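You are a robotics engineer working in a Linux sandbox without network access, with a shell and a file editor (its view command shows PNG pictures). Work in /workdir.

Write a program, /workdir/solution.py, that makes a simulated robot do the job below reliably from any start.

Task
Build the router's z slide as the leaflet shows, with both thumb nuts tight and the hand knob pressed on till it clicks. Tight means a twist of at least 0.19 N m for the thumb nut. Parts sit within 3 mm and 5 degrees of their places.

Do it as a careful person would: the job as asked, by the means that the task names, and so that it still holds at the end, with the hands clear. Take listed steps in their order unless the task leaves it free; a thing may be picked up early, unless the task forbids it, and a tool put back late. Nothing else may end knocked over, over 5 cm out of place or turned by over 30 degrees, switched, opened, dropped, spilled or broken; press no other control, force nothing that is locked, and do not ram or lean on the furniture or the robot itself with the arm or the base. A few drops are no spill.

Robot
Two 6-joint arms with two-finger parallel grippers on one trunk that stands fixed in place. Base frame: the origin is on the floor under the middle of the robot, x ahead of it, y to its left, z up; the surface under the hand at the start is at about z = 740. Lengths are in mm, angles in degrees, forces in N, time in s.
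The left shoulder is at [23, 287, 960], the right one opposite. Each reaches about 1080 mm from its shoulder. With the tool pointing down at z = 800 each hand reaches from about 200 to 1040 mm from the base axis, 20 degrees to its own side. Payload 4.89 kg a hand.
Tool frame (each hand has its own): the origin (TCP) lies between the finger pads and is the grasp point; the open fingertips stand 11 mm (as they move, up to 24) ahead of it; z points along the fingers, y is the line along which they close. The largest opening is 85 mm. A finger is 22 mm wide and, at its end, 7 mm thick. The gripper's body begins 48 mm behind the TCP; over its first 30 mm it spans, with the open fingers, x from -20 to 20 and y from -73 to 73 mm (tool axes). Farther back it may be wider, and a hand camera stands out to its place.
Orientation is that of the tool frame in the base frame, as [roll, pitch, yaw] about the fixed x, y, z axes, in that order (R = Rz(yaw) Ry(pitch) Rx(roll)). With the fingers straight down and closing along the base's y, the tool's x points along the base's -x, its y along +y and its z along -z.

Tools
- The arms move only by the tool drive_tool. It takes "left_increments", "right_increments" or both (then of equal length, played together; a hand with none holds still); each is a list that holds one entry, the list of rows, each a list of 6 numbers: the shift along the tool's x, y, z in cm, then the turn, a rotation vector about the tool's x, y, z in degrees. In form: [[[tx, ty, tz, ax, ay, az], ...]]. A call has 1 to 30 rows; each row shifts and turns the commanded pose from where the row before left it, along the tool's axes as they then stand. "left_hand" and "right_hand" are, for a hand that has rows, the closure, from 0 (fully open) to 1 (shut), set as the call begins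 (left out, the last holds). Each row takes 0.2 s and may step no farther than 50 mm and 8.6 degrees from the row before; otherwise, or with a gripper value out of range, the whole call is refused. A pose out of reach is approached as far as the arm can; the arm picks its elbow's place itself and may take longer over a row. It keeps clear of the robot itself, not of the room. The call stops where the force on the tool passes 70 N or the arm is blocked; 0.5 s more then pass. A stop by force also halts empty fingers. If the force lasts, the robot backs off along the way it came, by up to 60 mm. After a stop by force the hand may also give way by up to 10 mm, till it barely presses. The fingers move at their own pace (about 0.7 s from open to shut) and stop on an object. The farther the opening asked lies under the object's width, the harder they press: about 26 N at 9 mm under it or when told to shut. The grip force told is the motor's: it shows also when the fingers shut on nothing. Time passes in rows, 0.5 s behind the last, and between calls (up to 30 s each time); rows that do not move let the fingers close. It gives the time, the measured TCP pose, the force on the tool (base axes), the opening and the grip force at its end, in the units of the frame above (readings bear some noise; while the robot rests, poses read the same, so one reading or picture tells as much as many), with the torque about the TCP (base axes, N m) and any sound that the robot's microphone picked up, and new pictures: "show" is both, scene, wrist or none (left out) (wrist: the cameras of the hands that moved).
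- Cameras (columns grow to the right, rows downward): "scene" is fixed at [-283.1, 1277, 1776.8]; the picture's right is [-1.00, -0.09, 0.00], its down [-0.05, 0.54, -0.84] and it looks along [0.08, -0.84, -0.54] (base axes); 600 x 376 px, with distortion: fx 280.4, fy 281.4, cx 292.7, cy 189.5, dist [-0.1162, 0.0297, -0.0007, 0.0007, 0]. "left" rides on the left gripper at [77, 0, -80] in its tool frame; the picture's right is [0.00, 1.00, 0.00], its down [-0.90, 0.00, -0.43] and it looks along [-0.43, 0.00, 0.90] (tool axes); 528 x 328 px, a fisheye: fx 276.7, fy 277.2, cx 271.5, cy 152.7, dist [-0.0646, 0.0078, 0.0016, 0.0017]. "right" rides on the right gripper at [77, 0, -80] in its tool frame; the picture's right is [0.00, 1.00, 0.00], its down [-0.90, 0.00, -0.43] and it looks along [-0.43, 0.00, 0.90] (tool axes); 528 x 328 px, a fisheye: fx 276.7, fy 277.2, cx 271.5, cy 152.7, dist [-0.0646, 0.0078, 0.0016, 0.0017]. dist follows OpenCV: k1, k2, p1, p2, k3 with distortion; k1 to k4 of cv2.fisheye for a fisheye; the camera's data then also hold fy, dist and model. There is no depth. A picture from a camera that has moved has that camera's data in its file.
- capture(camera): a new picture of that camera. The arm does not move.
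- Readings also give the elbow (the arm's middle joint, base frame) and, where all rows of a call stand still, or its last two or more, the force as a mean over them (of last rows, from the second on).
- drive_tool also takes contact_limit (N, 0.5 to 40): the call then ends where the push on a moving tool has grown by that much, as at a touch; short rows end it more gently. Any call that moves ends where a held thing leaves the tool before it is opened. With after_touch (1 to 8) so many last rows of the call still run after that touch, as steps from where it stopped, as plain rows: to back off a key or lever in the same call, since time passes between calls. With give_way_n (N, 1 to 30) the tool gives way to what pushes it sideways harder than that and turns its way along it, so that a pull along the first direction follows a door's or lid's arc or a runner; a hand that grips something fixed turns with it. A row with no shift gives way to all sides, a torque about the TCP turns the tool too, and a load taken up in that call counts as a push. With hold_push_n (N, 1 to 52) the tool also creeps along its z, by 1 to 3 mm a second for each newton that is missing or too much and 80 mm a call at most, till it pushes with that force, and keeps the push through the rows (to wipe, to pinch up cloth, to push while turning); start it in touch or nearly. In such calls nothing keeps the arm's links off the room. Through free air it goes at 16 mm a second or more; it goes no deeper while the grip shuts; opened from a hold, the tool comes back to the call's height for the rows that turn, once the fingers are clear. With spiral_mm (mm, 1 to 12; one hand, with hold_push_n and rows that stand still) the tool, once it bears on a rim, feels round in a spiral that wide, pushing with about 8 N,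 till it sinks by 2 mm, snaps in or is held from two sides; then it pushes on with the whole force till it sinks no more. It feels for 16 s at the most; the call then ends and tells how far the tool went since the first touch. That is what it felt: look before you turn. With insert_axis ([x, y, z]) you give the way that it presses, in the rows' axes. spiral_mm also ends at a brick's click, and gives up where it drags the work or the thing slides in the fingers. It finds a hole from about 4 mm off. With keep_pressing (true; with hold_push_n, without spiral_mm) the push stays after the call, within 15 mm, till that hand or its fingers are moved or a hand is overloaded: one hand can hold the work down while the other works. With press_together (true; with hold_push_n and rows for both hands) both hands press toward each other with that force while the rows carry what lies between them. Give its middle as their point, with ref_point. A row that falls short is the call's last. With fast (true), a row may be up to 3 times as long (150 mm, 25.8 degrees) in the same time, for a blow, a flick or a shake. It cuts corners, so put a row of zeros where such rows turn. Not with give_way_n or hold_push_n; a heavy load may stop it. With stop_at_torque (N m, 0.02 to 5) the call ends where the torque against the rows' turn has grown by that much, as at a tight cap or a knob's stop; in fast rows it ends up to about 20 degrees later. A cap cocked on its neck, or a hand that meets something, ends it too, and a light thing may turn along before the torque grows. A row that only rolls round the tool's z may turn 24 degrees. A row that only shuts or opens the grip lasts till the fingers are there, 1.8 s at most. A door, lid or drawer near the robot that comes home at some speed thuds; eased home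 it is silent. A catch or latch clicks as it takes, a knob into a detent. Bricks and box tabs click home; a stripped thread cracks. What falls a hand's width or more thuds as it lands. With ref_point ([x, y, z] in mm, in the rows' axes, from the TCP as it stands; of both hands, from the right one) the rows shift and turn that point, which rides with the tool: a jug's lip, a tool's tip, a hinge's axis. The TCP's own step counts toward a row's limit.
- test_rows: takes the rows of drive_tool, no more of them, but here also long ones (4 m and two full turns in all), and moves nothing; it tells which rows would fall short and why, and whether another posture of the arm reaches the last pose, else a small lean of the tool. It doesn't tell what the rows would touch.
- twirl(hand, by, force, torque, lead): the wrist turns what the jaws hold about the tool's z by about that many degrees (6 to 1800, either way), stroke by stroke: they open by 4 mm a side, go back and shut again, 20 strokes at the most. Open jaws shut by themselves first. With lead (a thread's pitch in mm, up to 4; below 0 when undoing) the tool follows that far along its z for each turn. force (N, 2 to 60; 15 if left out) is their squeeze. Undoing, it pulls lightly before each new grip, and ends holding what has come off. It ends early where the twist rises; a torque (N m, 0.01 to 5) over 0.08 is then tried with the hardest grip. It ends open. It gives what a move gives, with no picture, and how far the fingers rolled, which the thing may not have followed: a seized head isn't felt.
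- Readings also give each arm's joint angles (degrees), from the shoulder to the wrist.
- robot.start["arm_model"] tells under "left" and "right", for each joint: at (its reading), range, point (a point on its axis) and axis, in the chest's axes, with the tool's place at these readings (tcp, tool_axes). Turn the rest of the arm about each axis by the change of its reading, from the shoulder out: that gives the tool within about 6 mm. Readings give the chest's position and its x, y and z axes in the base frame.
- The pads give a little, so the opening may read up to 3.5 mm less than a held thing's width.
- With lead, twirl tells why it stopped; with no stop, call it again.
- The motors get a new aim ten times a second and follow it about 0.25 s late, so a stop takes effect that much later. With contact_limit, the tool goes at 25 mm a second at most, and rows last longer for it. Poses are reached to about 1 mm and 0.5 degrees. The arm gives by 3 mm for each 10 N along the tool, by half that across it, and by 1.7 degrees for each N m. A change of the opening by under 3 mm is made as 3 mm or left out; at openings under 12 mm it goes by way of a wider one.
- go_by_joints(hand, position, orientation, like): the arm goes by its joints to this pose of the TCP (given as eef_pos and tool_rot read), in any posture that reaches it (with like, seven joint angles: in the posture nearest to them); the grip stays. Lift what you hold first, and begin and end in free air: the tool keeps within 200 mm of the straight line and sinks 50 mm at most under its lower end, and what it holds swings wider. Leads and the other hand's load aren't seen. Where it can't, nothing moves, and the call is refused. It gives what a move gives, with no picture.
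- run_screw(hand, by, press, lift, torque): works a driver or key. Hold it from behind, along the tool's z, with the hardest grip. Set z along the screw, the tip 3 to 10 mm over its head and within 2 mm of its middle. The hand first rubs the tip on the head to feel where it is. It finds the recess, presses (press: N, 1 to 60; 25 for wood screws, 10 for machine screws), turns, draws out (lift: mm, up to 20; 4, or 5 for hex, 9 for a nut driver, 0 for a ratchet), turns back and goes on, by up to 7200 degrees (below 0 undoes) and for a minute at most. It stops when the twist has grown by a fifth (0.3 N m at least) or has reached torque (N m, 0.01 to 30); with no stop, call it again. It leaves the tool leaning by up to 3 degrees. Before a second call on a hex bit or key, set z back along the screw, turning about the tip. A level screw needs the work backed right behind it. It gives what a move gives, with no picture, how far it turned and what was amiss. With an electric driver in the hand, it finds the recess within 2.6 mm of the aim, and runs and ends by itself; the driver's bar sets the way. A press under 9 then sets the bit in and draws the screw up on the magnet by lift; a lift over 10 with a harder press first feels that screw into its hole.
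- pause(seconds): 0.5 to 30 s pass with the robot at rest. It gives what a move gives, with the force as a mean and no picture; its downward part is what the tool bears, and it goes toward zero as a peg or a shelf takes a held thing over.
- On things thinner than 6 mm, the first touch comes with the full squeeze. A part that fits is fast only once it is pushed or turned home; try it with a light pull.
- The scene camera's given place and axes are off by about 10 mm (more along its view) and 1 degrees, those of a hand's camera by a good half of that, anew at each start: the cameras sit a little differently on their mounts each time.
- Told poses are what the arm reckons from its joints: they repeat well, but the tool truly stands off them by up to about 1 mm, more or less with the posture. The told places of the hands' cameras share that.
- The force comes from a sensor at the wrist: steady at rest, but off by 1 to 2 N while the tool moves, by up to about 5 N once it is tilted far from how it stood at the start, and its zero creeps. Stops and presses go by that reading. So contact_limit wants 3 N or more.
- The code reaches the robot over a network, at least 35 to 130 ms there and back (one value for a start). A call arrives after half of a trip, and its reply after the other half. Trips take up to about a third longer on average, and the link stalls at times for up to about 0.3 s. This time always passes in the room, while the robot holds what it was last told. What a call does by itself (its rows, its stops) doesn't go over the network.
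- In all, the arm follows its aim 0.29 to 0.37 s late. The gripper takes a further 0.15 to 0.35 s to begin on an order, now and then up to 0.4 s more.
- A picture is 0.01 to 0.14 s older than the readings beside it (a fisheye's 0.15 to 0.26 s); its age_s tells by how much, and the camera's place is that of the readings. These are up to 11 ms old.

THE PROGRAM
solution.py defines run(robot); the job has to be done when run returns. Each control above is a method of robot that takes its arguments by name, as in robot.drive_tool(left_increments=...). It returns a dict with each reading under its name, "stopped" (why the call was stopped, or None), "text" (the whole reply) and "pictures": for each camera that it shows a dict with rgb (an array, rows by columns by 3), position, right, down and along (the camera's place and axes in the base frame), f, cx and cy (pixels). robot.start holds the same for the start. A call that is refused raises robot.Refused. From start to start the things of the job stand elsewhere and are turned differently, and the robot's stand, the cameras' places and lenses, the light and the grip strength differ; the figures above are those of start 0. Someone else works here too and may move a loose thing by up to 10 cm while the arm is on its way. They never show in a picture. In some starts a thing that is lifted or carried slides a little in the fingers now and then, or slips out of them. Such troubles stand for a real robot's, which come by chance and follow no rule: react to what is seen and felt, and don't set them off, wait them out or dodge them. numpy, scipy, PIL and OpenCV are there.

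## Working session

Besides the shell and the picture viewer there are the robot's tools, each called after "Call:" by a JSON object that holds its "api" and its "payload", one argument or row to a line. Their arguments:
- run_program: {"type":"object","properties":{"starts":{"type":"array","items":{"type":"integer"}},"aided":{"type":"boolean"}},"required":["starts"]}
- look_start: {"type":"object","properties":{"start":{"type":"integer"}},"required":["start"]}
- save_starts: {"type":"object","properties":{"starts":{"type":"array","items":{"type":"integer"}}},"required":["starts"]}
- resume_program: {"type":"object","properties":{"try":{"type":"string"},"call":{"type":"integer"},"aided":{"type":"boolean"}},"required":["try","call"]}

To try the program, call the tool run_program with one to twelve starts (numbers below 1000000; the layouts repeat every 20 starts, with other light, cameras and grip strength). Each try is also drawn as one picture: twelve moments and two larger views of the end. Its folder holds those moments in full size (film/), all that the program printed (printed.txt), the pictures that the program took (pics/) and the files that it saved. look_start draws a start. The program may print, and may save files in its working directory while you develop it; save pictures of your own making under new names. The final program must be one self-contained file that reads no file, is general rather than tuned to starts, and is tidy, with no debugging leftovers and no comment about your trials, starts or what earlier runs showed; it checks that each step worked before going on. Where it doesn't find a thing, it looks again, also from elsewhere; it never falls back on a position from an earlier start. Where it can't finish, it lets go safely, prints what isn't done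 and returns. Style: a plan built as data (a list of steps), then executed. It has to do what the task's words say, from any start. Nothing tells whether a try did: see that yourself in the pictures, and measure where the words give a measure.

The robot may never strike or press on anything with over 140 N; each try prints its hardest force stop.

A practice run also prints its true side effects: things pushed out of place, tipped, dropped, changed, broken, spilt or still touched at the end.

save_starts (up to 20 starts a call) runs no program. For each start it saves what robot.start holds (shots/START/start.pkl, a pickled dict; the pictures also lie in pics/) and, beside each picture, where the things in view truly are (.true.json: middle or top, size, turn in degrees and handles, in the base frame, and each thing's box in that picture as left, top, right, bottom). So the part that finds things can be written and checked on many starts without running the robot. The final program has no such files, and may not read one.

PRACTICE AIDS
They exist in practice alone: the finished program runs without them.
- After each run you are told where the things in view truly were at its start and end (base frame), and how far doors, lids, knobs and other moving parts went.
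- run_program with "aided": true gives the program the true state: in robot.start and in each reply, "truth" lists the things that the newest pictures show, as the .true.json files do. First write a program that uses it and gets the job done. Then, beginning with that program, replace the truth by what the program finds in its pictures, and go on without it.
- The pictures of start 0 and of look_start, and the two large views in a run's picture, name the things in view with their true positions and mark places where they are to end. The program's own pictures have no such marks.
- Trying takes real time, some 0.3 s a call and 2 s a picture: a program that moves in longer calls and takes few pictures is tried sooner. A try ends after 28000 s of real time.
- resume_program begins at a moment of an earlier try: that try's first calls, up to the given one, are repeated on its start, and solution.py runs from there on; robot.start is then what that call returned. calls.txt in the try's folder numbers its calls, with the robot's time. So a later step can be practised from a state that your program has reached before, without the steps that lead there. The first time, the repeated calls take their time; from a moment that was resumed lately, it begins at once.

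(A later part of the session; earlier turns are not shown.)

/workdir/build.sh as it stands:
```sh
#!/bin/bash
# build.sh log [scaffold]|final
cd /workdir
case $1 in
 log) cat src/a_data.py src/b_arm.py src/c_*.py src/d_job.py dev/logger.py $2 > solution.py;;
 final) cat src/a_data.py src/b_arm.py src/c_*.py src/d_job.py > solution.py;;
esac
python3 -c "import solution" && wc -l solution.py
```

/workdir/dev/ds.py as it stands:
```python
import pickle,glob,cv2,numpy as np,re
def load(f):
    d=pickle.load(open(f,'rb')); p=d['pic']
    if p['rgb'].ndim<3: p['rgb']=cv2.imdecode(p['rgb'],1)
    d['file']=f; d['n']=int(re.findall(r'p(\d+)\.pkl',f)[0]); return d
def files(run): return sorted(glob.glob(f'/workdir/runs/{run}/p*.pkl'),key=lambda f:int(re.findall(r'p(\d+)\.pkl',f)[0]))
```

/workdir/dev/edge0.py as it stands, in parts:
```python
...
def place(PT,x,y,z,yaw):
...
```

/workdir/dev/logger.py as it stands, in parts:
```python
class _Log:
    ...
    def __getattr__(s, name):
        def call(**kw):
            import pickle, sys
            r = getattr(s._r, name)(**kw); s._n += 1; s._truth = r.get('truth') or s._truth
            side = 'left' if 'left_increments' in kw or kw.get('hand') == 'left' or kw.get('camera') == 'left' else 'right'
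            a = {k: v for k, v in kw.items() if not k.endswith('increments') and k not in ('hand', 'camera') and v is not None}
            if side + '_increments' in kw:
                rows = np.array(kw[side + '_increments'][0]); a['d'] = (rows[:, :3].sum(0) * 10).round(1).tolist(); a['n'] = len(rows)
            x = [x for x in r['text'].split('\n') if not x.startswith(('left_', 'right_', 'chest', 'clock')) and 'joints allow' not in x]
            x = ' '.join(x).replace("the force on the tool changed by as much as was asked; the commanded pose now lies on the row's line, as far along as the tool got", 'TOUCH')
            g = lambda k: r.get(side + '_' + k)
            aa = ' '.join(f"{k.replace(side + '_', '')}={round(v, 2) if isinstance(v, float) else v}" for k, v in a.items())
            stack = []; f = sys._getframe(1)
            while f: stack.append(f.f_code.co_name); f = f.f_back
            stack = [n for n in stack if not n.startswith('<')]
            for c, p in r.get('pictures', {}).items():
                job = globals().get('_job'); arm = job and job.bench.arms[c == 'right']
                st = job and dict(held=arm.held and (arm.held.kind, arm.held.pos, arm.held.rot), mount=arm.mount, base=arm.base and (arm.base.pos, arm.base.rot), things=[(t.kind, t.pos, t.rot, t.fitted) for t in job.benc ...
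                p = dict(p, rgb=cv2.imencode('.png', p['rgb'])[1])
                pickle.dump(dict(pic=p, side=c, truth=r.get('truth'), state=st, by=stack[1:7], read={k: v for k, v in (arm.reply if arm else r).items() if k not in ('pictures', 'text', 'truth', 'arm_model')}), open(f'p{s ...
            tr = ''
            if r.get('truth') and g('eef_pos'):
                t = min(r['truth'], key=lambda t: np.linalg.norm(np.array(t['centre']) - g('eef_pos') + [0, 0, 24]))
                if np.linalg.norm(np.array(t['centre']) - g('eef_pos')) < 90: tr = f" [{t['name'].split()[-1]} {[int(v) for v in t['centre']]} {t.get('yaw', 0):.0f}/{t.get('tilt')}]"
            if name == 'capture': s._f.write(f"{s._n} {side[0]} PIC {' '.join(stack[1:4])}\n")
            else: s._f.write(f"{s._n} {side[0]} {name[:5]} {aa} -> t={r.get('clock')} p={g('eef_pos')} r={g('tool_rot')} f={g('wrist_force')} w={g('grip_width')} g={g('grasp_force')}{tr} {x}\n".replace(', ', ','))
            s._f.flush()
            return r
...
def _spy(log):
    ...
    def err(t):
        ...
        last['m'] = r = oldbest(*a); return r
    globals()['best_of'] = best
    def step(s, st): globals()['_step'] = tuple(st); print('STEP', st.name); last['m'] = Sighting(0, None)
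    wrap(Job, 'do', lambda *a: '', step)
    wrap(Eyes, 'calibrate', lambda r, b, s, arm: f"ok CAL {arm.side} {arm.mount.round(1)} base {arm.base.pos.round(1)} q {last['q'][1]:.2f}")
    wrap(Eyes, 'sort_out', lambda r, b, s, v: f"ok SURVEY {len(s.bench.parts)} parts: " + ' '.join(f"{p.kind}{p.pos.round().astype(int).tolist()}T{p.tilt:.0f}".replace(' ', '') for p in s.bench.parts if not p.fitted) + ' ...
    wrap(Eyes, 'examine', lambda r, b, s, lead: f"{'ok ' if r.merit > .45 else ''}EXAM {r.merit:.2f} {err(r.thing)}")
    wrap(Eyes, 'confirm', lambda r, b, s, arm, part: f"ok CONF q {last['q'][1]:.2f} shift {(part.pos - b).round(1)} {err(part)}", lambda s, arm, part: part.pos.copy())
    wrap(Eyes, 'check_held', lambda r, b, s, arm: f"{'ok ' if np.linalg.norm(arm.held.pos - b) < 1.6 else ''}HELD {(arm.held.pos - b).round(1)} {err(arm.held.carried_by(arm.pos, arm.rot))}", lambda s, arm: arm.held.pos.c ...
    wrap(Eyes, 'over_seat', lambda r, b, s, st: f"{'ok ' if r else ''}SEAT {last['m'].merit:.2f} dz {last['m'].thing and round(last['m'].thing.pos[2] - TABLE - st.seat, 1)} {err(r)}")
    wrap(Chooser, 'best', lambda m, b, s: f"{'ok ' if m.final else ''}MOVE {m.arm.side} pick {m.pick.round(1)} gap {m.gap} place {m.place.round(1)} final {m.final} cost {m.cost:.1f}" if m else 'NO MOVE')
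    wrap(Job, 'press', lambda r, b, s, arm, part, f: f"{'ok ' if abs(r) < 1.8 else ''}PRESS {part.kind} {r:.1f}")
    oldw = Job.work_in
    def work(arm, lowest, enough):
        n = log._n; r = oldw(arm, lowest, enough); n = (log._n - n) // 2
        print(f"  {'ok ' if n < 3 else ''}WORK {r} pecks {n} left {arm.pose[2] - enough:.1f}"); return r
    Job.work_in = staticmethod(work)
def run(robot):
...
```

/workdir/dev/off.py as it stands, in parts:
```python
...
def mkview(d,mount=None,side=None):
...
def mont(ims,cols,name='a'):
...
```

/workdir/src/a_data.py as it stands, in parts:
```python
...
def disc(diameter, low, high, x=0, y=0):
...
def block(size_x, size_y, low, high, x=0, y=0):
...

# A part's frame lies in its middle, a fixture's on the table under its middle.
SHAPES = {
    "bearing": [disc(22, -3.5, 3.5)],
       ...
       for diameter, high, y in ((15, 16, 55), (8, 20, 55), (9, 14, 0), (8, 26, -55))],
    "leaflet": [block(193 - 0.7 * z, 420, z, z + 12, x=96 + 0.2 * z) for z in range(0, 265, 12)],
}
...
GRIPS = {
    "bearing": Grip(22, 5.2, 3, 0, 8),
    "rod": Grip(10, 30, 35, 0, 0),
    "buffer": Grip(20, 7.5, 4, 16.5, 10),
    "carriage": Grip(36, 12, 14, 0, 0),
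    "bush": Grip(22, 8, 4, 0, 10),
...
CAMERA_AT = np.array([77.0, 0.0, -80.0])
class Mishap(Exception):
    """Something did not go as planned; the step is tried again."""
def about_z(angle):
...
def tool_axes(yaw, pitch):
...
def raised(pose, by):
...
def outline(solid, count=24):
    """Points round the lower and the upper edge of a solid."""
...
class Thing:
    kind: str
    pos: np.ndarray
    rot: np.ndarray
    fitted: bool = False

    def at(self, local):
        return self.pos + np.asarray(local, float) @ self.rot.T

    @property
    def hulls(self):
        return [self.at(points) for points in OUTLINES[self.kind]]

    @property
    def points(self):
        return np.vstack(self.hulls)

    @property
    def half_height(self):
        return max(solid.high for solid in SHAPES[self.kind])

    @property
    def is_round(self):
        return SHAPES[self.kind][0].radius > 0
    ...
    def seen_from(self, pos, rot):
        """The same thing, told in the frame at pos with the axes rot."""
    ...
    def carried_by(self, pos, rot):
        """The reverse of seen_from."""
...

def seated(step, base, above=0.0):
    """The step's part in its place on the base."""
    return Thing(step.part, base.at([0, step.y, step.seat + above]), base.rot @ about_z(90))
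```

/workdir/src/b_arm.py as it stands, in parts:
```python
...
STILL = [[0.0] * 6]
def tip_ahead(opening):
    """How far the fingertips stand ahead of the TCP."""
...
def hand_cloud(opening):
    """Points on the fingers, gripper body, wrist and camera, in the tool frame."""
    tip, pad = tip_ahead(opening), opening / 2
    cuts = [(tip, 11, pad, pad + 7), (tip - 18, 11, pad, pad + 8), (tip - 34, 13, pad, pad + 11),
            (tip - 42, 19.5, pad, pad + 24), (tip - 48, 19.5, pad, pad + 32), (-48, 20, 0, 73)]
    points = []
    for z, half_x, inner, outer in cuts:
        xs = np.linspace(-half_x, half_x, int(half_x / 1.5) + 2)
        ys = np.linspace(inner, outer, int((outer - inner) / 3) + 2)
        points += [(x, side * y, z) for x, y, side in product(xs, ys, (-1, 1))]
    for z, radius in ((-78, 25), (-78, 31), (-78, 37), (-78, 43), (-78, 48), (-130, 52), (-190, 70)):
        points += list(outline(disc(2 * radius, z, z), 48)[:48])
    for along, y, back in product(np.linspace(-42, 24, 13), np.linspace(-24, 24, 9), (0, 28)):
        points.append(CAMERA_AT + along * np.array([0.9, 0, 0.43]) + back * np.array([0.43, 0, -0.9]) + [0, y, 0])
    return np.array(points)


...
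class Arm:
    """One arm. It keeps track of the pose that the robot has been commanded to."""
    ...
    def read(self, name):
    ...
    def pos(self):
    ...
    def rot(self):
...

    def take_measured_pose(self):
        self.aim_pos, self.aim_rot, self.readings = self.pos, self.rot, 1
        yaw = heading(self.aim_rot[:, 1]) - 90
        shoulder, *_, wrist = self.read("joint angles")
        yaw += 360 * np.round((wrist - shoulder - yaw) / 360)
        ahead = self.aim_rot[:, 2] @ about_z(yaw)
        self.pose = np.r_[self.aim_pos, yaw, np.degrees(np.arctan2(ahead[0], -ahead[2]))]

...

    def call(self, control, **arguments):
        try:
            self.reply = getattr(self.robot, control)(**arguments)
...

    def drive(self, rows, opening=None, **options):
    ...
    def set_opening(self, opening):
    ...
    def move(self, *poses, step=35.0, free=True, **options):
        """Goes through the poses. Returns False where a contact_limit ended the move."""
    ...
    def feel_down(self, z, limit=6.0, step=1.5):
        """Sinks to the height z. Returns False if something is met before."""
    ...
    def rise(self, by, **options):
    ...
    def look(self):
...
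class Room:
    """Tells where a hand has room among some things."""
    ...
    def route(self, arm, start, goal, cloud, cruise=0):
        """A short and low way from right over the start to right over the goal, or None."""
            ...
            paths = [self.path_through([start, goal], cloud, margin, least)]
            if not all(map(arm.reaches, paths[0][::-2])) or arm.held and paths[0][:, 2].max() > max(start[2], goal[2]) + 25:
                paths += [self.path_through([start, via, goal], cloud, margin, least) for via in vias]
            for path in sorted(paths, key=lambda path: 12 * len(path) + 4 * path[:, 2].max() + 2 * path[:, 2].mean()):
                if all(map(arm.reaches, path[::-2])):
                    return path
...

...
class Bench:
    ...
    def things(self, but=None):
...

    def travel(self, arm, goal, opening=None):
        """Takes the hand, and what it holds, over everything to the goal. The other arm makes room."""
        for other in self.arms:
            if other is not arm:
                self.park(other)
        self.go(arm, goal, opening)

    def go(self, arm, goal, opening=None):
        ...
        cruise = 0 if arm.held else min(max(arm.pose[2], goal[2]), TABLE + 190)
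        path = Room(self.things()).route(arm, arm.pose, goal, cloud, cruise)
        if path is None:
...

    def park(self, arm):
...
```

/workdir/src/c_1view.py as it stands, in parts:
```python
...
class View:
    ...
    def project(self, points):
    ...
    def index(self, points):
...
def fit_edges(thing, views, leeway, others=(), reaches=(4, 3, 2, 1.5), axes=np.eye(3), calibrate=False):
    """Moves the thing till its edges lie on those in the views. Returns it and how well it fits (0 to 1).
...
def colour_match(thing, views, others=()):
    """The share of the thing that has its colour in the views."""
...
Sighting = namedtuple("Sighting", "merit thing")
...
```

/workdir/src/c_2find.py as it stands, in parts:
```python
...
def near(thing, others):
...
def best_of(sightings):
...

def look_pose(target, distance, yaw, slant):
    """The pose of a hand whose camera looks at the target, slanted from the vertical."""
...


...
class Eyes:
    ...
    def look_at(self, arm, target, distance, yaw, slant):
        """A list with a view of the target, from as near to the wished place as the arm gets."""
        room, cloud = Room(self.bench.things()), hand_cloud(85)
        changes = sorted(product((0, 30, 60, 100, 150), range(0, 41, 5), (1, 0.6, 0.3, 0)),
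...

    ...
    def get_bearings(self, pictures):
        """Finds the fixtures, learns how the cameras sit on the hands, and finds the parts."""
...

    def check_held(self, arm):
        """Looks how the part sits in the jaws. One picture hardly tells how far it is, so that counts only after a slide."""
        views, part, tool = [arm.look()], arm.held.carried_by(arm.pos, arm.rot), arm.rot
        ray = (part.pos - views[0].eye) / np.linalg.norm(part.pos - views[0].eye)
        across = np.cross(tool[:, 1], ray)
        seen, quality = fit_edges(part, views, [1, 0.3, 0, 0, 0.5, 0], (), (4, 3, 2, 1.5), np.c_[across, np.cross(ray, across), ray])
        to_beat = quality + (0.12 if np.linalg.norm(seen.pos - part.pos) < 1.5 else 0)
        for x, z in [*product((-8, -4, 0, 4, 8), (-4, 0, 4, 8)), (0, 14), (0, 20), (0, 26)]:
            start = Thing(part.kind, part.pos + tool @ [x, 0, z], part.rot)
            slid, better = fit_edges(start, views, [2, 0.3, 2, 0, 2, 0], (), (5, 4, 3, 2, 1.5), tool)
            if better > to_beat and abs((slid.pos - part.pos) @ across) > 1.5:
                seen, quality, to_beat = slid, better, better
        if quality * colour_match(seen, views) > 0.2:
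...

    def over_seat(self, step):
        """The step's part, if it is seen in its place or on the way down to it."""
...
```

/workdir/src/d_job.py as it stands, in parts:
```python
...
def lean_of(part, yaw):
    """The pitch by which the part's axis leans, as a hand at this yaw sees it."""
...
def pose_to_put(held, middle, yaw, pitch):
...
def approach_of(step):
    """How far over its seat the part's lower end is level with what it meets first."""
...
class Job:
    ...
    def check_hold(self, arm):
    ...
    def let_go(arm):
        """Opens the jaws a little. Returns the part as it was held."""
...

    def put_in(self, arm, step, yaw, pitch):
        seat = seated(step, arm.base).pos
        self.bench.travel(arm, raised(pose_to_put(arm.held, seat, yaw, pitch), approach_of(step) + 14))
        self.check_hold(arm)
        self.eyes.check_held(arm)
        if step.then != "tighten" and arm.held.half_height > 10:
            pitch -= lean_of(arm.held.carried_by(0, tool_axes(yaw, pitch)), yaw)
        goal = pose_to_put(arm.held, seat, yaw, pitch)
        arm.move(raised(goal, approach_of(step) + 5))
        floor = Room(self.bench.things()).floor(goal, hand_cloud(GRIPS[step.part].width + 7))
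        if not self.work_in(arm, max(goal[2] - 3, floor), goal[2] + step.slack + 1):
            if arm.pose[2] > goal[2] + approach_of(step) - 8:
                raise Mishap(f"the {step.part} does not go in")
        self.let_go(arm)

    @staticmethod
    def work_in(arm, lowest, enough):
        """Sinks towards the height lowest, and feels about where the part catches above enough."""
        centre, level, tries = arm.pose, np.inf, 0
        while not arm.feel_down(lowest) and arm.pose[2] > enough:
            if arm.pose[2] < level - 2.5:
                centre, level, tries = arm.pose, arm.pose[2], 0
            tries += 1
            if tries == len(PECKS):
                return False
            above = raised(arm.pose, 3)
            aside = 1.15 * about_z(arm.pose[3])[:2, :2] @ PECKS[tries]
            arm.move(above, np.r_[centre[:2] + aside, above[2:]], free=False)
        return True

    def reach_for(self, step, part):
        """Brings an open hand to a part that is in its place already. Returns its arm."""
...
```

Call:
{"api": "run_program", "payload": {
  "starts": [7],
  "aided": true
}}

```text
start 7: the program ran to its end; ended at 139 s after 66 calls; force stops 0; side effects: none; picture: runs/017_start7/film.png
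truly, at the start (base frame, mm): ball bearing middle [732.0, -100.0, 752.0], turned -79.0 degrees; guide rod middle [745.0, 370.0, 809.0], turned -90.0 degrees; rubber buffer middle [476.0, -37.0, 745.0], turned -12.0 degrees; flanged bush middle [823.0, 16.0, 757.0], turned 179.0 degrees; ball bearing middle [688.0, -111.0, 755.0], turned -83.0 degrees; guide rod middle [745.0, 260.0, 809.0], turned -90.0 degrees; rubber buffer middle [594.0, -241.0, 745.0], turned 141.0 degrees; flanged bush middle [760.0, 43.0, 757.0], turned -35.0 degrees; carriage middle [843.0, 376.0, 754.0], turned -37.0 degrees; lead screw middle [745.0, 315.0, 816.0], turned -90.0 degrees; top bridge middle [560.0, 30.0, 747.0], turned 107.0 degrees; spacer middle [781.0, -16.0, 745.0], turned 168.0 degrees; thumb nut middle [645.0, 224.0, 748.0], turned -173.0 degrees; thumb nut middle [524.0, -175.0, 748.0], turned 19.0 degrees; hand knob middle [519.0, -95.0, 750.0], turned -128.0 degrees
truly, at the end (base frame, mm): ball bearing middle [732.0, -100.0, 752.0], turned -79.0 degrees; guide rod middle [745.0, 370.0, 809.0], turned -90.0 degrees; rubber buffer middle [476.0, -37.0, 745.0], turned -12.0 degrees; flanged bush middle [823.0, 16.0, 757.0], turned 179.0 degrees; ball bearing middle [688.0, -111.0, 755.0], turned -83.0 degrees; rubber buffer middle [594.0, -241.0, 745.0], turned 141.0 degrees; flanged bush middle [760.0, 43.0, 757.0], turned -35.0 degrees; top bridge middle [560.0, 30.0, 747.0], turned 107.0 degrees; spacer middle [781.0, -16.0, 745.0], turned 168.0 degrees; thumb nut middle [645.0, 224.0, 748.0], turned -173.0 degrees; thumb nut middle [524.0, -175.0, 748.0], turned 19.0 degrees; hand knob middle [519.0, -95.0, 750.0], turned -128.0 degrees
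truly, parts that move: flat box lid flap turns from 90 (shut) to 0 (open) degrees: 0 at the start, 0 to 0 on the way, 0 at the end; flat box right lid wing turns from 90 (shut) to 0 (open) degrees: 0 at the start, 0 to 0 on the way, 0 at the end
```

```bash
cd /workdir && tail -22 runs/017_start7/log.txt | cut -c1-150; cat > dev/t_hand.py <<'E'
exec(open('/workdir/dev/off.py').read())
F=files('017_start7')[-9:]
ims=[]
for f in F[:6:2]+F[6:7]:
    d=load(f); v=mkview(d,d['state']['mount']); 
    class R: start=d['read']
    r=Arm(R,'right'); print(r.pos,r.pose,r.opening)
    im=cv2.resize(v.rgb.astype(np.uint8)[...,::-1],None,fx=3,fy=3,interpolation=cv2.INTER_CUBIC)
    for u in v.project(r.pos+hand_cloud(r.opening)@r.rot.T): cv2.circle(im,tuple(np.round(((u+.5)*3-.5)*16).astype(int)),10,(255,0,255),-1,cv2.LINE_AA,4)
    ims.append(im[::-1,::-1][100:900,450:1150])
mont(ims,2)
E
python3 dev/t_hand.py
```

```text
50 r drive d=[-0.0,-0.1,-0.0] n=7 -> t=114.3 p=[519.8,-50.0,960.1] r=[-179.9,0.1,-134.9] f=[0.4,-0.1,0.1] w=22.1 g=0.1 
51 l PIC _main run _run_code
R [519.8 -50.  960.1] [520. -50. 960.  45.   0.]
52 r drive d=[-0.0,-0.0,0.0] n=7 -> t=116.5 p=[519.6,-49.9,960.0] r=[180.0,0.1,-89.8] f=[-0.5,-0.3,0.3] w=22.1 g=0.1 
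53 l PIC _main run _run_code
R [519.6 -49.9 960. ] [520. -50. 960.  90.   0.]
54 r drive d=[0.0,-0.1,-0.0] n=7 -> t=118.8 p=[519.6,-49.8,960.0] r=[179.9,0.2,-44.9] f=[-0.2,0.1,-0.2] w=22.1 g=0.0 
55 l PIC _main run _run_code
R [519.6 -49.8 960. ] [520. -50. 960. 135.   0.]
56 r drive d=[0.1,-0.0,-0.0] n=6 -> t=120.8 p=[519.6,-49.7,960.0] r=[179.9,0.2,-9.9] f=[-0.5,-0.3,0.0] w=22.1 g=0.1 
57 l PIC _main run _run_code
R [519.6 -49.7 960. ] [520. -50. 960. 170.   0.]
58 r drive d=[0.1,0.0,-0.0] n=29 -> t=127.5 p=[519.9,-49.9,959.9] r=[-179.9,0.1,129.3] f=[0.1,-0.1,-0.2] w=22.1 g=0.1 
59 r drive d=[0.0,0.0,0.0] n=6 -> t=129.4 p=[519.9,-49.9,959.9] r=[-179.9,0.1,90.0] f=[-0.3,-0.3,0.3] w=22.1 g=0.1 
60 l PIC _main run _run_code
R [519.9 -49.9 959.9] [520. -50. 960. -90.   0.]
61 r drive hand=0.41 d=[-0.0,0.0,-0.0] n=24 -> t=135.1 p=[519.6,-49.8,959.8] r=[179.9,0.1,-90.0] f=[0.1,0.1,-0.1] w=50.0 g=0.1 
62 l PIC _main run _run_code
63 r drive hand=1.0 d=[0.0,0.0,0.0] n=1 -> t=136.9 p=[519.7,-49.8,959.8] r=[179.9,0.1,-90.0] f=[0.0,0.1,0.3] w=0.0 g=34.7 
64 l PIC _main run _run_code
65 r drive hand=0.0 d=[0.0,0.0,0.0] n=1 -> t=138.7 p=[519.7,-49.8,959.8] r=[179.9,0.1,-90.0] f=[0.2,-0.2,0.2] w=85.3 g=0.0 
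66 l PIC _main run _run_code
[519.7 -50.4 959.8] [519.7 -50.4 959.8  -0.2   0.2] 22.1
[519.7 -50.4 959.8] [519.7 -50.4 959.8  -0.2   0.2] 22.1
[519.7 -50.4 959.8] [519.7 -50.4 959.8  -0.2   0.2] 22.1
[519.7 -50.4 959.8] [519.7 -50.4 959.8  -0.2   0.2] 22.1
```

View /workdir/v/a.png

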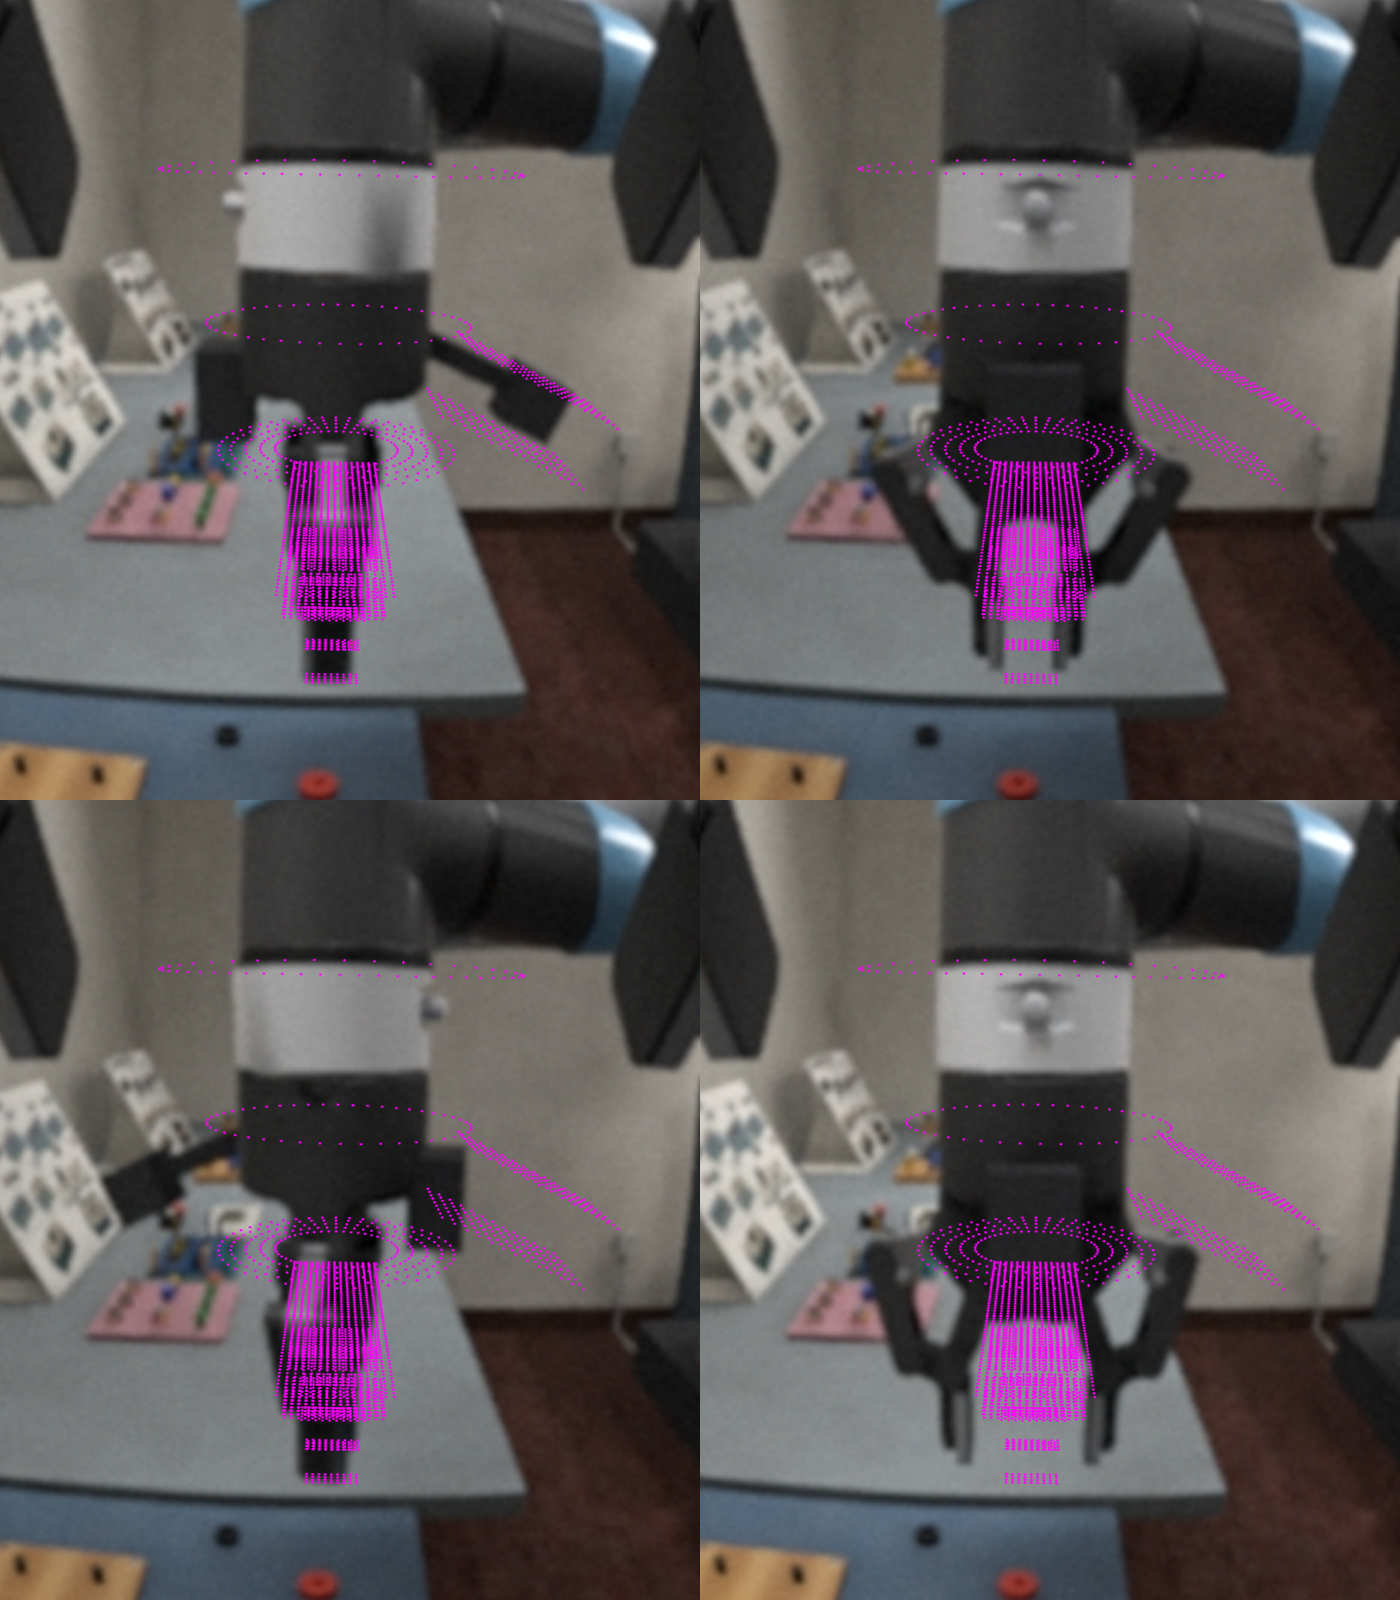

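```bash
cd /workdir && python3 - <<'E'
import re
s=open('src/b_arm.py').read()
old=s[s.index("    for z, radius in ((-78, 25)"):s.index("    return np.array(points)\n")]
new='''    for z, radius in ((-92, 26), (-94, 32), (-96, 39), (-168, 48), (-195, 70)):
        points += list(outline(disc(2 * radius, z, z), 48)[:48])
    points += product(np.linspace(-57, -24, 10), np.linspace(-18, 18, 10), (-81, -123))
    for along, y, back in product(np.linspace(-42, 16, 13), np.linspace(-24, 24, 9), (4, 28)):
        points.append(CAMERA_AT + along * np.array([0.9, 0, 0.43]) + back * np.array([0.43, 0, -0.9]) + [0, y, 0])
'''
s=s.replace(old,new).replace("Points on the fingers, gripper body, wrist and camera, in the tool frame.","Points on the fingers, gripper body, wrist, cable box and camera, in the tool frame.")
open('src/b_arm.py','w').write(s)
E
cat > dev/t_hand.py <<'E'
exec(open('/workdir/dev/off.py').read())
F=files('017_start7')[-9:]
ims=[]
for i,yaw,op in ((0,0,22),(5,-90,22),(8,90,85)):
    d=load(F[i]); v=mkview(d,d['state']['mount']); 
    im=cv2.resize(v.rgb.astype(np.uint8)[...,::-1],None,fx=3,fy=3,interpolation=cv2.INTER_CUBIC)
    for u in v.project(np.array([519.7,-49.9,960])+hand_cloud(op)[::3]@tool_axes(yaw,0).T): cv2.circle(im,tuple(np.round(((u+.5)*3-.5)*16).astype(int)),10,(255,0,255),-1,cv2.LINE_AA,4)
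    ims.append(im[::-1,::-1][200:850,530:1080])
mont(ims,3)
E
python3 dev/t_hand.py
```

```text
(no output)
```

View /workdir/v/a.png

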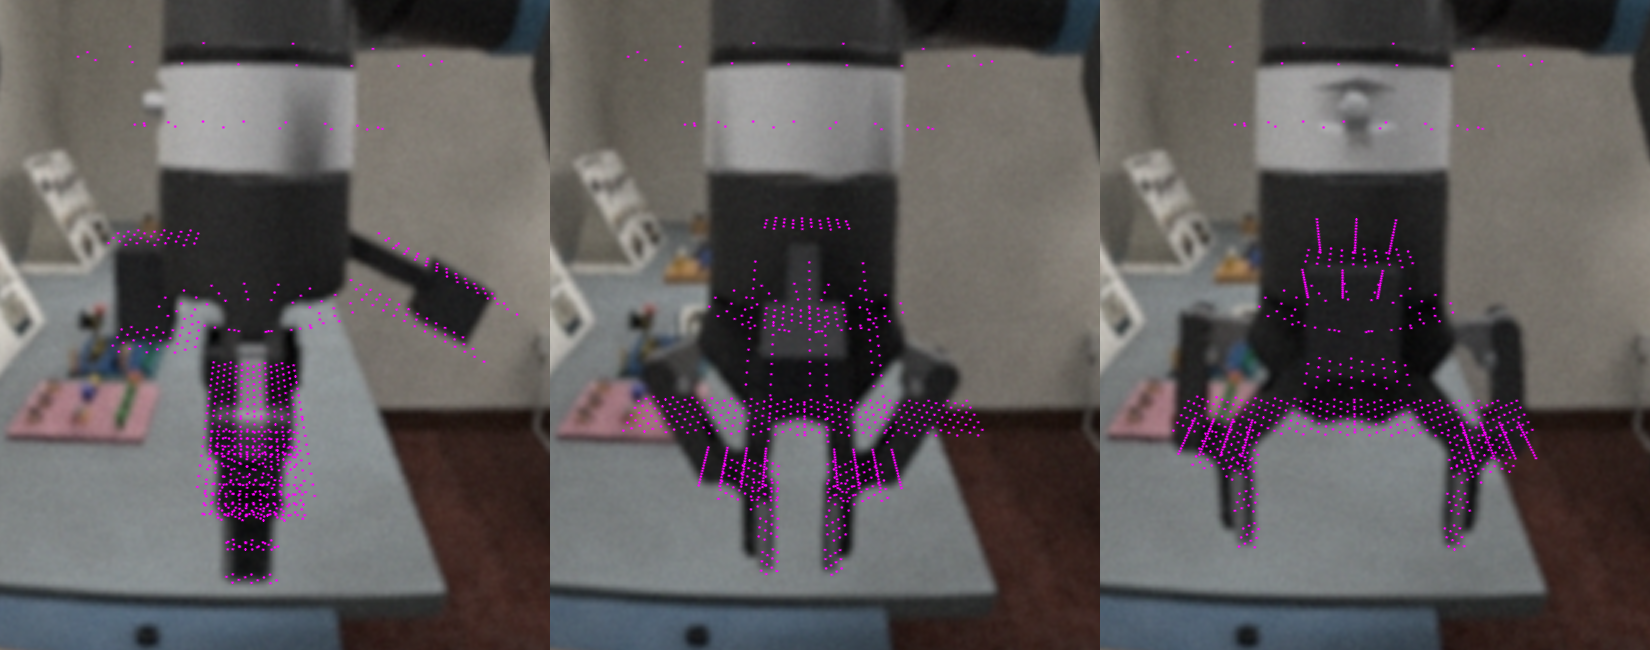

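```bash
cd /workdir && cat > dev/t_hand.py <<'E'
exec(open('/workdir/dev/off.py').read())
F=files('017_start7')[-9:]
ims=[]
for i,yaw,op,pl in ((2,90,22,1),(6,90,50,1),(0,0,22,0)):
    d=load(F[i]); v=mkview(d,d['state']['mount']); 
    a,z=np.meshgrid(np.arange(-75,75,1/3) if pl else np.arange(-40,40,1/3),np.arange(-100,35,1/3))
    P=np.stack([0*a,a,z] if pl else [a,0*a+(15),z],-1)
    u=v.project(np.array([519.7,-49.9,960])+P@tool_axes(yaw,0).T).astype(np.float32)
    im=cv2.remap((255*(v.rgb/255)**.6).astype(np.uint8)[...,::-1],u[...,0],u[...,1],cv2.INTER_CUBIC)
    for k in range(-100,35,10):
        for j in range(-70,71,10):
            cv2.circle(im,(int((j-a.min())*3),(k+100)*3),1,(255,0,255) if k and j else (0,255,255),-1)
    ims.append(cv2.resize(im,None,fx=1.3,fy=1.3))
cv2.imwrite('v/a.png',np.hstack(ims))
E
python3 dev/t_hand.py
```

```text
(no output)
```

View /workdir/v/a.png

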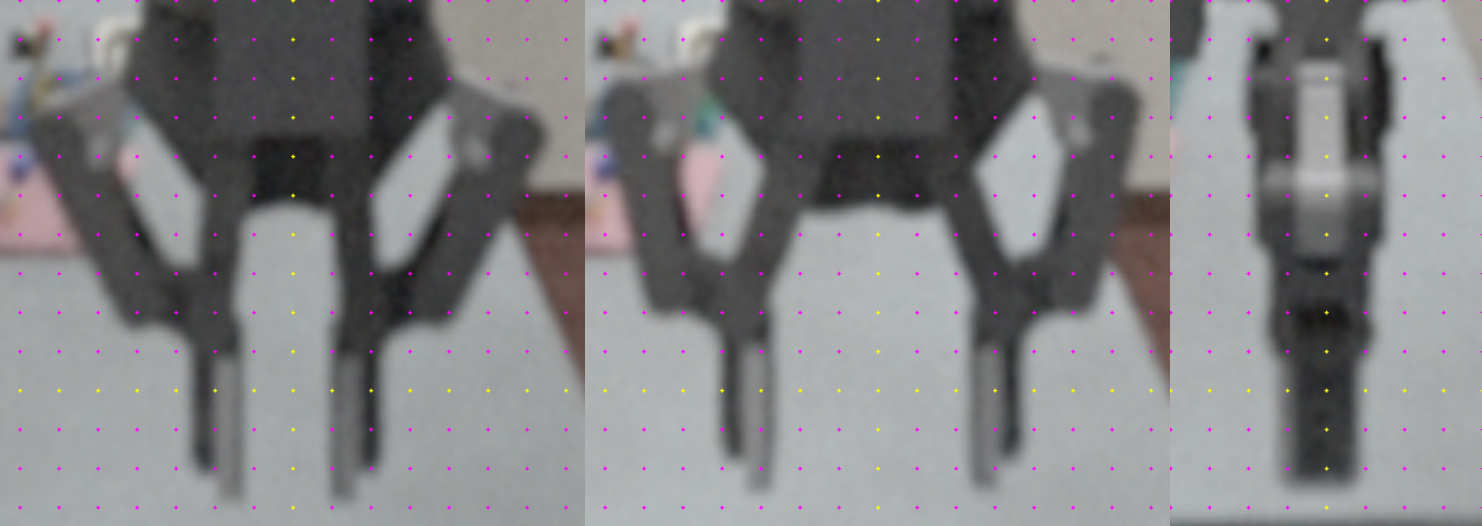

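```bash
cd /workdir && cat > dev/s_hand.py <<'E'


def _main(job):
    b = job.bench; L, R = b.arms
    job.eyes.get_bearings(job.robot.start["pictures"])
    b.park(L)
    p = R.base.pos
    b.go(R, np.array([p[0] - 55, p[1], 830, 90, 0.]), 0)
    R.set_opening(0)
    for depth in (3, 5, 8, 11, 15, 20):
        R.move(np.array([p[0] - 48, p[1], 774 + 23.7 - depth, 90, 0.]), step=8)
        R.move(np.array([p[0] - 22, p[1], 774 + 23.7 - depth, 90, 0.]), step=1, free=False, contact_limit=4)
        print('DEPTH', depth, round(p[0] - 20 - R.pos[0], 1), R.pos[2] - 774)
    R.move(np.array([p[0] - 48, p[1], 830, 90, 0.]), step=8)
E
./build.sh log dev/s_hand.py
```

```text
1566 solution.py
```

Call:
{"api": "run_program", "payload": {
  "starts": [7],
  "aided": true
}}

```text
start 7: the program ran to its end; ended at 144 s after 59 calls; force stops 0; side effects: none; picture: runs/018_start7/film.png
truly, at the start (base frame, mm): ball bearing middle [732.0, -100.0, 752.0], turned -79.0 degrees; guide rod middle [745.0, 370.0, 809.0], turned -90.0 degrees; rubber buffer middle [476.0, -37.0, 745.0], turned -12.0 degrees; flanged bush middle [823.0, 16.0, 757.0], turned 179.0 degrees; ball bearing middle [688.0, -111.0, 755.0], turned -83.0 degrees; guide rod middle [745.0, 260.0, 809.0], turned -90.0 degrees; rubber buffer middle [594.0, -241.0, 745.0], turned 141.0 degrees; flanged bush middle [760.0, 43.0, 757.0], turned -35.0 degrees; carriage middle [843.0, 376.0, 754.0], turned -37.0 degrees; lead screw middle [745.0, 315.0, 816.0], turned -90.0 degrees; top bridge middle [560.0, 30.0, 747.0], turned 107.0 degrees; spacer middle [781.0, -16.0, 745.0], turned 168.0 degrees; thumb nut middle [645.0, 224.0, 748.0], turned -173.0 degrees; thumb nut middle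 [524.0, -175.0, 748.0], turned 19.0 degrees; hand knob middle [519.0, -95.0, 750.0], turned -128.0 degrees
truly, at the end (base frame, mm): ball bearing middle [732.0, -100.0, 752.0], turned -79.0 degrees; guide rod middle [745.0, 370.0, 809.0], turned -90.0 degrees; rubber buffer middle [476.0, -37.0, 745.0], turned -12.0 degrees; flanged bush middle [823.0, 16.0, 757.0], turned 179.0 degrees; ball bearing middle [688.0, -111.0, 755.0], turned -83.0 degrees; guide rod middle [745.0, 260.0, 809.0], turned -90.0 degrees; flanged bush middle [760.0, 43.0, 757.0], turned -35.0 degrees; carriage middle [843.0, 376.0, 754.0], turned -37.0 degrees; lead screw middle [745.0, 315.0, 816.0], turned -90.0 degrees; top bridge middle [560.0, 30.0, 747.0], turned 107.0 degrees; spacer middle [781.0, -16.0, 745.0], turned 168.0 degrees; thumb nut middle [645.0, 224.0, 748.0], turned -173.0 degrees; thumb nut middle [524.0, -175.0, 748.0], turned 19.0 degrees; hand knob middle [519.0, -95.0, 750.0], turned -128.0 degrees; slide leaflet middle [957.0, 97.0, 873.0], turned -87.0 degrees; flat box right lid wing middle [568.0, 764.0, 741.0], turned to 0.0 degrees (shut 90.0, open 0.0)
truly, parts that move: flat box lid flap turns from 90 (shut) to 0 (open) degrees: 0 at the start, 0 to 0 on the way, 0 at the end; flat box right lid wing turns from 90 (shut) to 0 (open) degrees: 0 at the start, 0 to 0 on the way, 0 at the end
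```

```bash
cd /workdir && grep DEPTH runs/018_start7/log.txt
```

```text
DEPTH 3 5.8 20.600000000000023
DEPTH 5 5.7 19.0
DEPTH 8 11.1 15.600000000000023
DEPTH 11 12.1 12.399999999999977
DEPTH 15 12.3 8.700000000000045
DEPTH 20 12.3 3.3999999999999773
```

```bash
cd /workdir
python3 - <<'E'
s=open('src/b_arm.py').read()
def rep(old,new,cnt=1):
    global s
    assert s.count(old)>=1, old
    s=s.replace(old,new)
rep('''    cuts = [(tip, 11, pad, pad + 7), (tip - 18, 11, pad, pad + 8), (tip - 34, 13, pad, pad + 11),
            (tip - 42, 19.5, pad, pad + 24), (tip - 48, 19.5, pad, pad + 32), (-48, 20, 0, 73)]
    points = []
    for z, half_x, inner, outer in cuts:
        xs = np.linspace(-half_x, half_x, int(half_x / 1.5) + 2)
''','''    cuts = [(tip, 11, pad, pad + 6.5), (tip - 6, 8, pad, pad + 12.5), (tip - 35, 14, pad, pad + 15),
            (tip - 39, 14, pad, pad + 30), (tip - 48, 19.5, pad, pad + 37), (tip - 59, 19.5, pad, pad + 44), (-48, 20, 0, 73)]
    points = []
    for z, half_x, inner, outer in cuts:
        outer = min(outer, 73)
        xs = np.linspace(-half_x, half_x, int(half_x / 1.5) + 2)
''')
rep("np.linspace(-24, 24, 9), (4, 28)","np.linspace(-21, 21, 9), (4, 28)")
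rep('''    def take_measured_pose(self):''','''    @property
    def fingers(self):
        pad, tip = self.opening / 2, tip_ahead(self.opening)
        return [Thing("finger", np.array([0, side * pad, tip]), about_z(90 - 90 * side)).carried_by(self.pos, self.rot)
                for side in (1, -1)]

    def take_measured_pose(self):''')
rep('''            if not all(map(arm.reaches, paths[0][::-2])) or arm.held and''','''            if not arm.follows(paths[0]) or arm.held and''')
rep('''                if all(map(arm.reaches, path[::-2])):''','''                if arm.follows(path):''')
rep('''    def call(self, control''','''    def follows(self, path):
        """Whether the arm reaches all along the path. Where it stands, it does."""
        away = np.abs(path - self.pose).max(1) > 15
        return all(map(self.reaches, path[away][::-1]))

    def call(self, control''')
rep('''    def travel(self, arm, goal, opening=None):
        """Takes the hand, and what it holds, over everything to the goal. The other arm makes room."""
        for other in self.arms:
            if other is not arm:
                self.park(other)
        self.go(arm, goal, opening)
''','''    def other(self, arm):
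        return self.arms[arm is self.arms[0]]

    def room_for(self, arm):
        other = self.other(arm)
        busy = [Thing("hand", other.pos, other.rot), other.held.carried_by(other.pos, other.rot)] if other.held else []
        return Room(self.things() + busy)

    def travel(self, arm, goal, opening=None):
        """Takes the hand, and what it holds, over everything to the goal. An idle other arm makes room."""
        if not self.other(arm).held:
            self.park(self.other(arm))
        self.go(arm, goal, opening)
''')
rep("path = Room(self.things()).route(arm","path = self.room_for(arm).route(arm")
open('src/b_arm.py','w').write(s)

s=open('src/a_data.py').read()
rep('''    "leaflet": [block(193''','''    "finger": [block(22, 7, -37, 0, y=3.5), block(16, 13, -45, -6, y=6.5)],
    "hand": [block(60, 160, -400, -15), disc(125, -400, -81), block(60, 60, -400, -80, x=80)],
    "leaflet": [block(193''')
rep("# A part's frame lies in its middle, a fixture's on the table under its middle.","# A part's frame lies in its middle, a fixture's on the table under its middle.\n# \"hand\" is the space that one hand leaves to the other.")
rep("\n\n\n\ndef seated","\n\n\ndef seated")
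open('src/a_data.py','w').write(s)

s=open('src/c_2find.py').read()
rep("room, cloud = Room(self.bench.things()), hand_cloud(85)","room, cloud = self.bench.room_for(arm), hand_cloud(85)")
old=s[s.index("    def check_held"):s.index("    def over_seat")]
rep(old,'''    def check_held(self, arm):
        """Looks with both cameras how the part sits in the jaws."""
        other = self.bench.other(arm)
        yaw = -other.sign * (25 + (45 - other.sign * arm.pose[3] - 25) % 90)
        beside = self.look_at(other, arm.held.carried_by(arm.pos, arm.rot).pos, 240, yaw, 62)
        own = arm.look()
        self.bench.park(other)
        for view in beside:
            view.eye = view.eye + arm.base.pos - other.base.pos
        arm.held = in_jaws(arm.held, own, beside, arm.fingers + self.bench.things())

''')
rep('''def look_pose(''','''def in_jaws(held, own, beside, others):
    """How a part sits in the jaws, from the hand's own view and those from beside it."""
    (tcp, tool), views = own.tool, [own, *beside]
    part = held.carried_by(tcp, tool)
    others = near(part, others)
    ray = (part.pos - own.eye) / np.linalg.norm(part.pos - own.eye)
    across = np.cross(tool[:, 1], ray)
    unmoved, _ = fit_edges(part, [own], [1, 0.3, 0, 0, 0.5, 0], others, (3, 2, 1.5), np.c_[across, np.cross(ray, across), ray])
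    sightings, pad = [], np.array([0, 0, 12.0])
    long = np.ptp(part.points, axis=0).max() > 60
    for x, z, turn in product((-5, 0, 5), (-4, 0, 4, 9, 15, 22) if long else (-3, 0, 4), (-8, 0, 8) if long else (0,)):
        slid = held.seen_from(pad, np.eye(3)).carried_by(pad + [x, 0, z], Rotation.from_euler("y", turn, degrees=True).as_matrix())
        seen, quality = fit_edges(slid.carried_by(tcp, tool), views, [3, 0.4, 3, 0, 5, 0], others, (6, 4, 3, 2, 1.5), tool)
        sightings.append(Sighting(quality * colour_match(seen, views, others), seen))
    merit, seen = best_of(sightings)
    moved = np.linalg.norm(seen.at([0, 0, -seen.half_height]) - unmoved.at([0, 0, -seen.half_height]))
    return (seen if merit > 0.25 and moved > 2.5 and beside else unmoved).seen_from(tcp, tool)


def look_pose(''')
open('src/c_2find.py','w').write(s)

s=open('src/d_job.py').read()
old=s[s.index("    def put_in(self"):s.index("    def reach_for")]
rep(old,'''    def put_in(self, arm, step, yaw, pitch):
        """Sets the held part on its place. Where it does not go in, the hand lifts it and looks again."""
        seat, approach = seated(step, arm.base).pos, approach_of(step)
        for _ in range(3):
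            self.bench.travel(arm, raised(pose_to_put(arm.held, seat, yaw, pitch), approach + 14))
            self.check_hold(arm)
            self.eyes.check_held(arm)
            if step.then != "tighten" and arm.held.half_height > 10:
                pitch -= lean_of(arm.held.carried_by(0, tool_axes(yaw, pitch)), yaw)
            goal = pose_to_put(arm.held, seat, yaw, pitch)
            arm.move(raised(goal, approach + 5))
            floor = Room(self.bench.things()).floor(goal, hand_cloud(GRIPS[step.part].width + 7))
            if self.work_in(arm, max(goal[2] - 3, floor), goal[2] + step.slack + 1) or arm.pose[2] < goal[2] + approach - 8:
                self.let_go(arm)
                return
            arm.rise(14)
        raise Mishap(f"the {step.part} does not go in")

    @staticmethod
    def work_in(arm, lowest, enough):
        """Sinks towards the height lowest, and feels about where the part catches above enough."""
        for _ in range(3):
            if arm.feel_down(lowest) or arm.pose[2] < enough:
                return True
            arm.drive(STILL, hold_push_n=10, spiral_mm=5, insert_axis=(-arm.aim_rot[2]).tolist())
            arm.take_measured_pose()
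            if arm.pose[2] < max(enough, lowest):
                return True
        return False

''')
open('src/d_job.py','w').write(s)

s=open('dev/logger.py').read()
rep("step=globals().get('_step'))","step=globals().get('_step'), arms={a.side: dict(pos=a.pos, rot=a.rot, opening=a.opening, held=a.held and (a.held.kind, a.held.pos, a.held.rot), base=a.base and a.base.pos) for a in job.bench.arms})")
rep("by=stack[1:7]","by=stack[1:9]")
rep('''HELD {(arm.held.pos - b).round(1)} {err(''','''HELD {(arm.held.pos - b).round(1)} m {last['m'].merit:.2f} {err(''')
rep("n = (log._n - n) // 2","n = log._n - n")
rep("{'ok ' if n < 3 else ''}WORK {r} pecks {n}","{'ok ' if n < 2 else ''}WORK {r} calls {n}")
open('dev/logger.py','w').write(s)
E
cat > dev/s_off.py <<'E'


def _main(job):
    old = Job.work_in; rng = np.random.default_rng(int(job.robot.start['left_eef_pos'][0] * 10))
    def work(arm, lowest, enough):
        d = about_z(rng.uniform(0, 360)) @ [2.5, 0, 0]; print('  ok OFFSET', d)
        arm.move(arm.pose + np.r_[d, 0, 0])
        return old(arm, lowest, enough)
    Job.work_in = staticmethod(work)
    Job.run(job)
E
./build.sh log dev/s_off.py
```

```text
1598 solution.py
```

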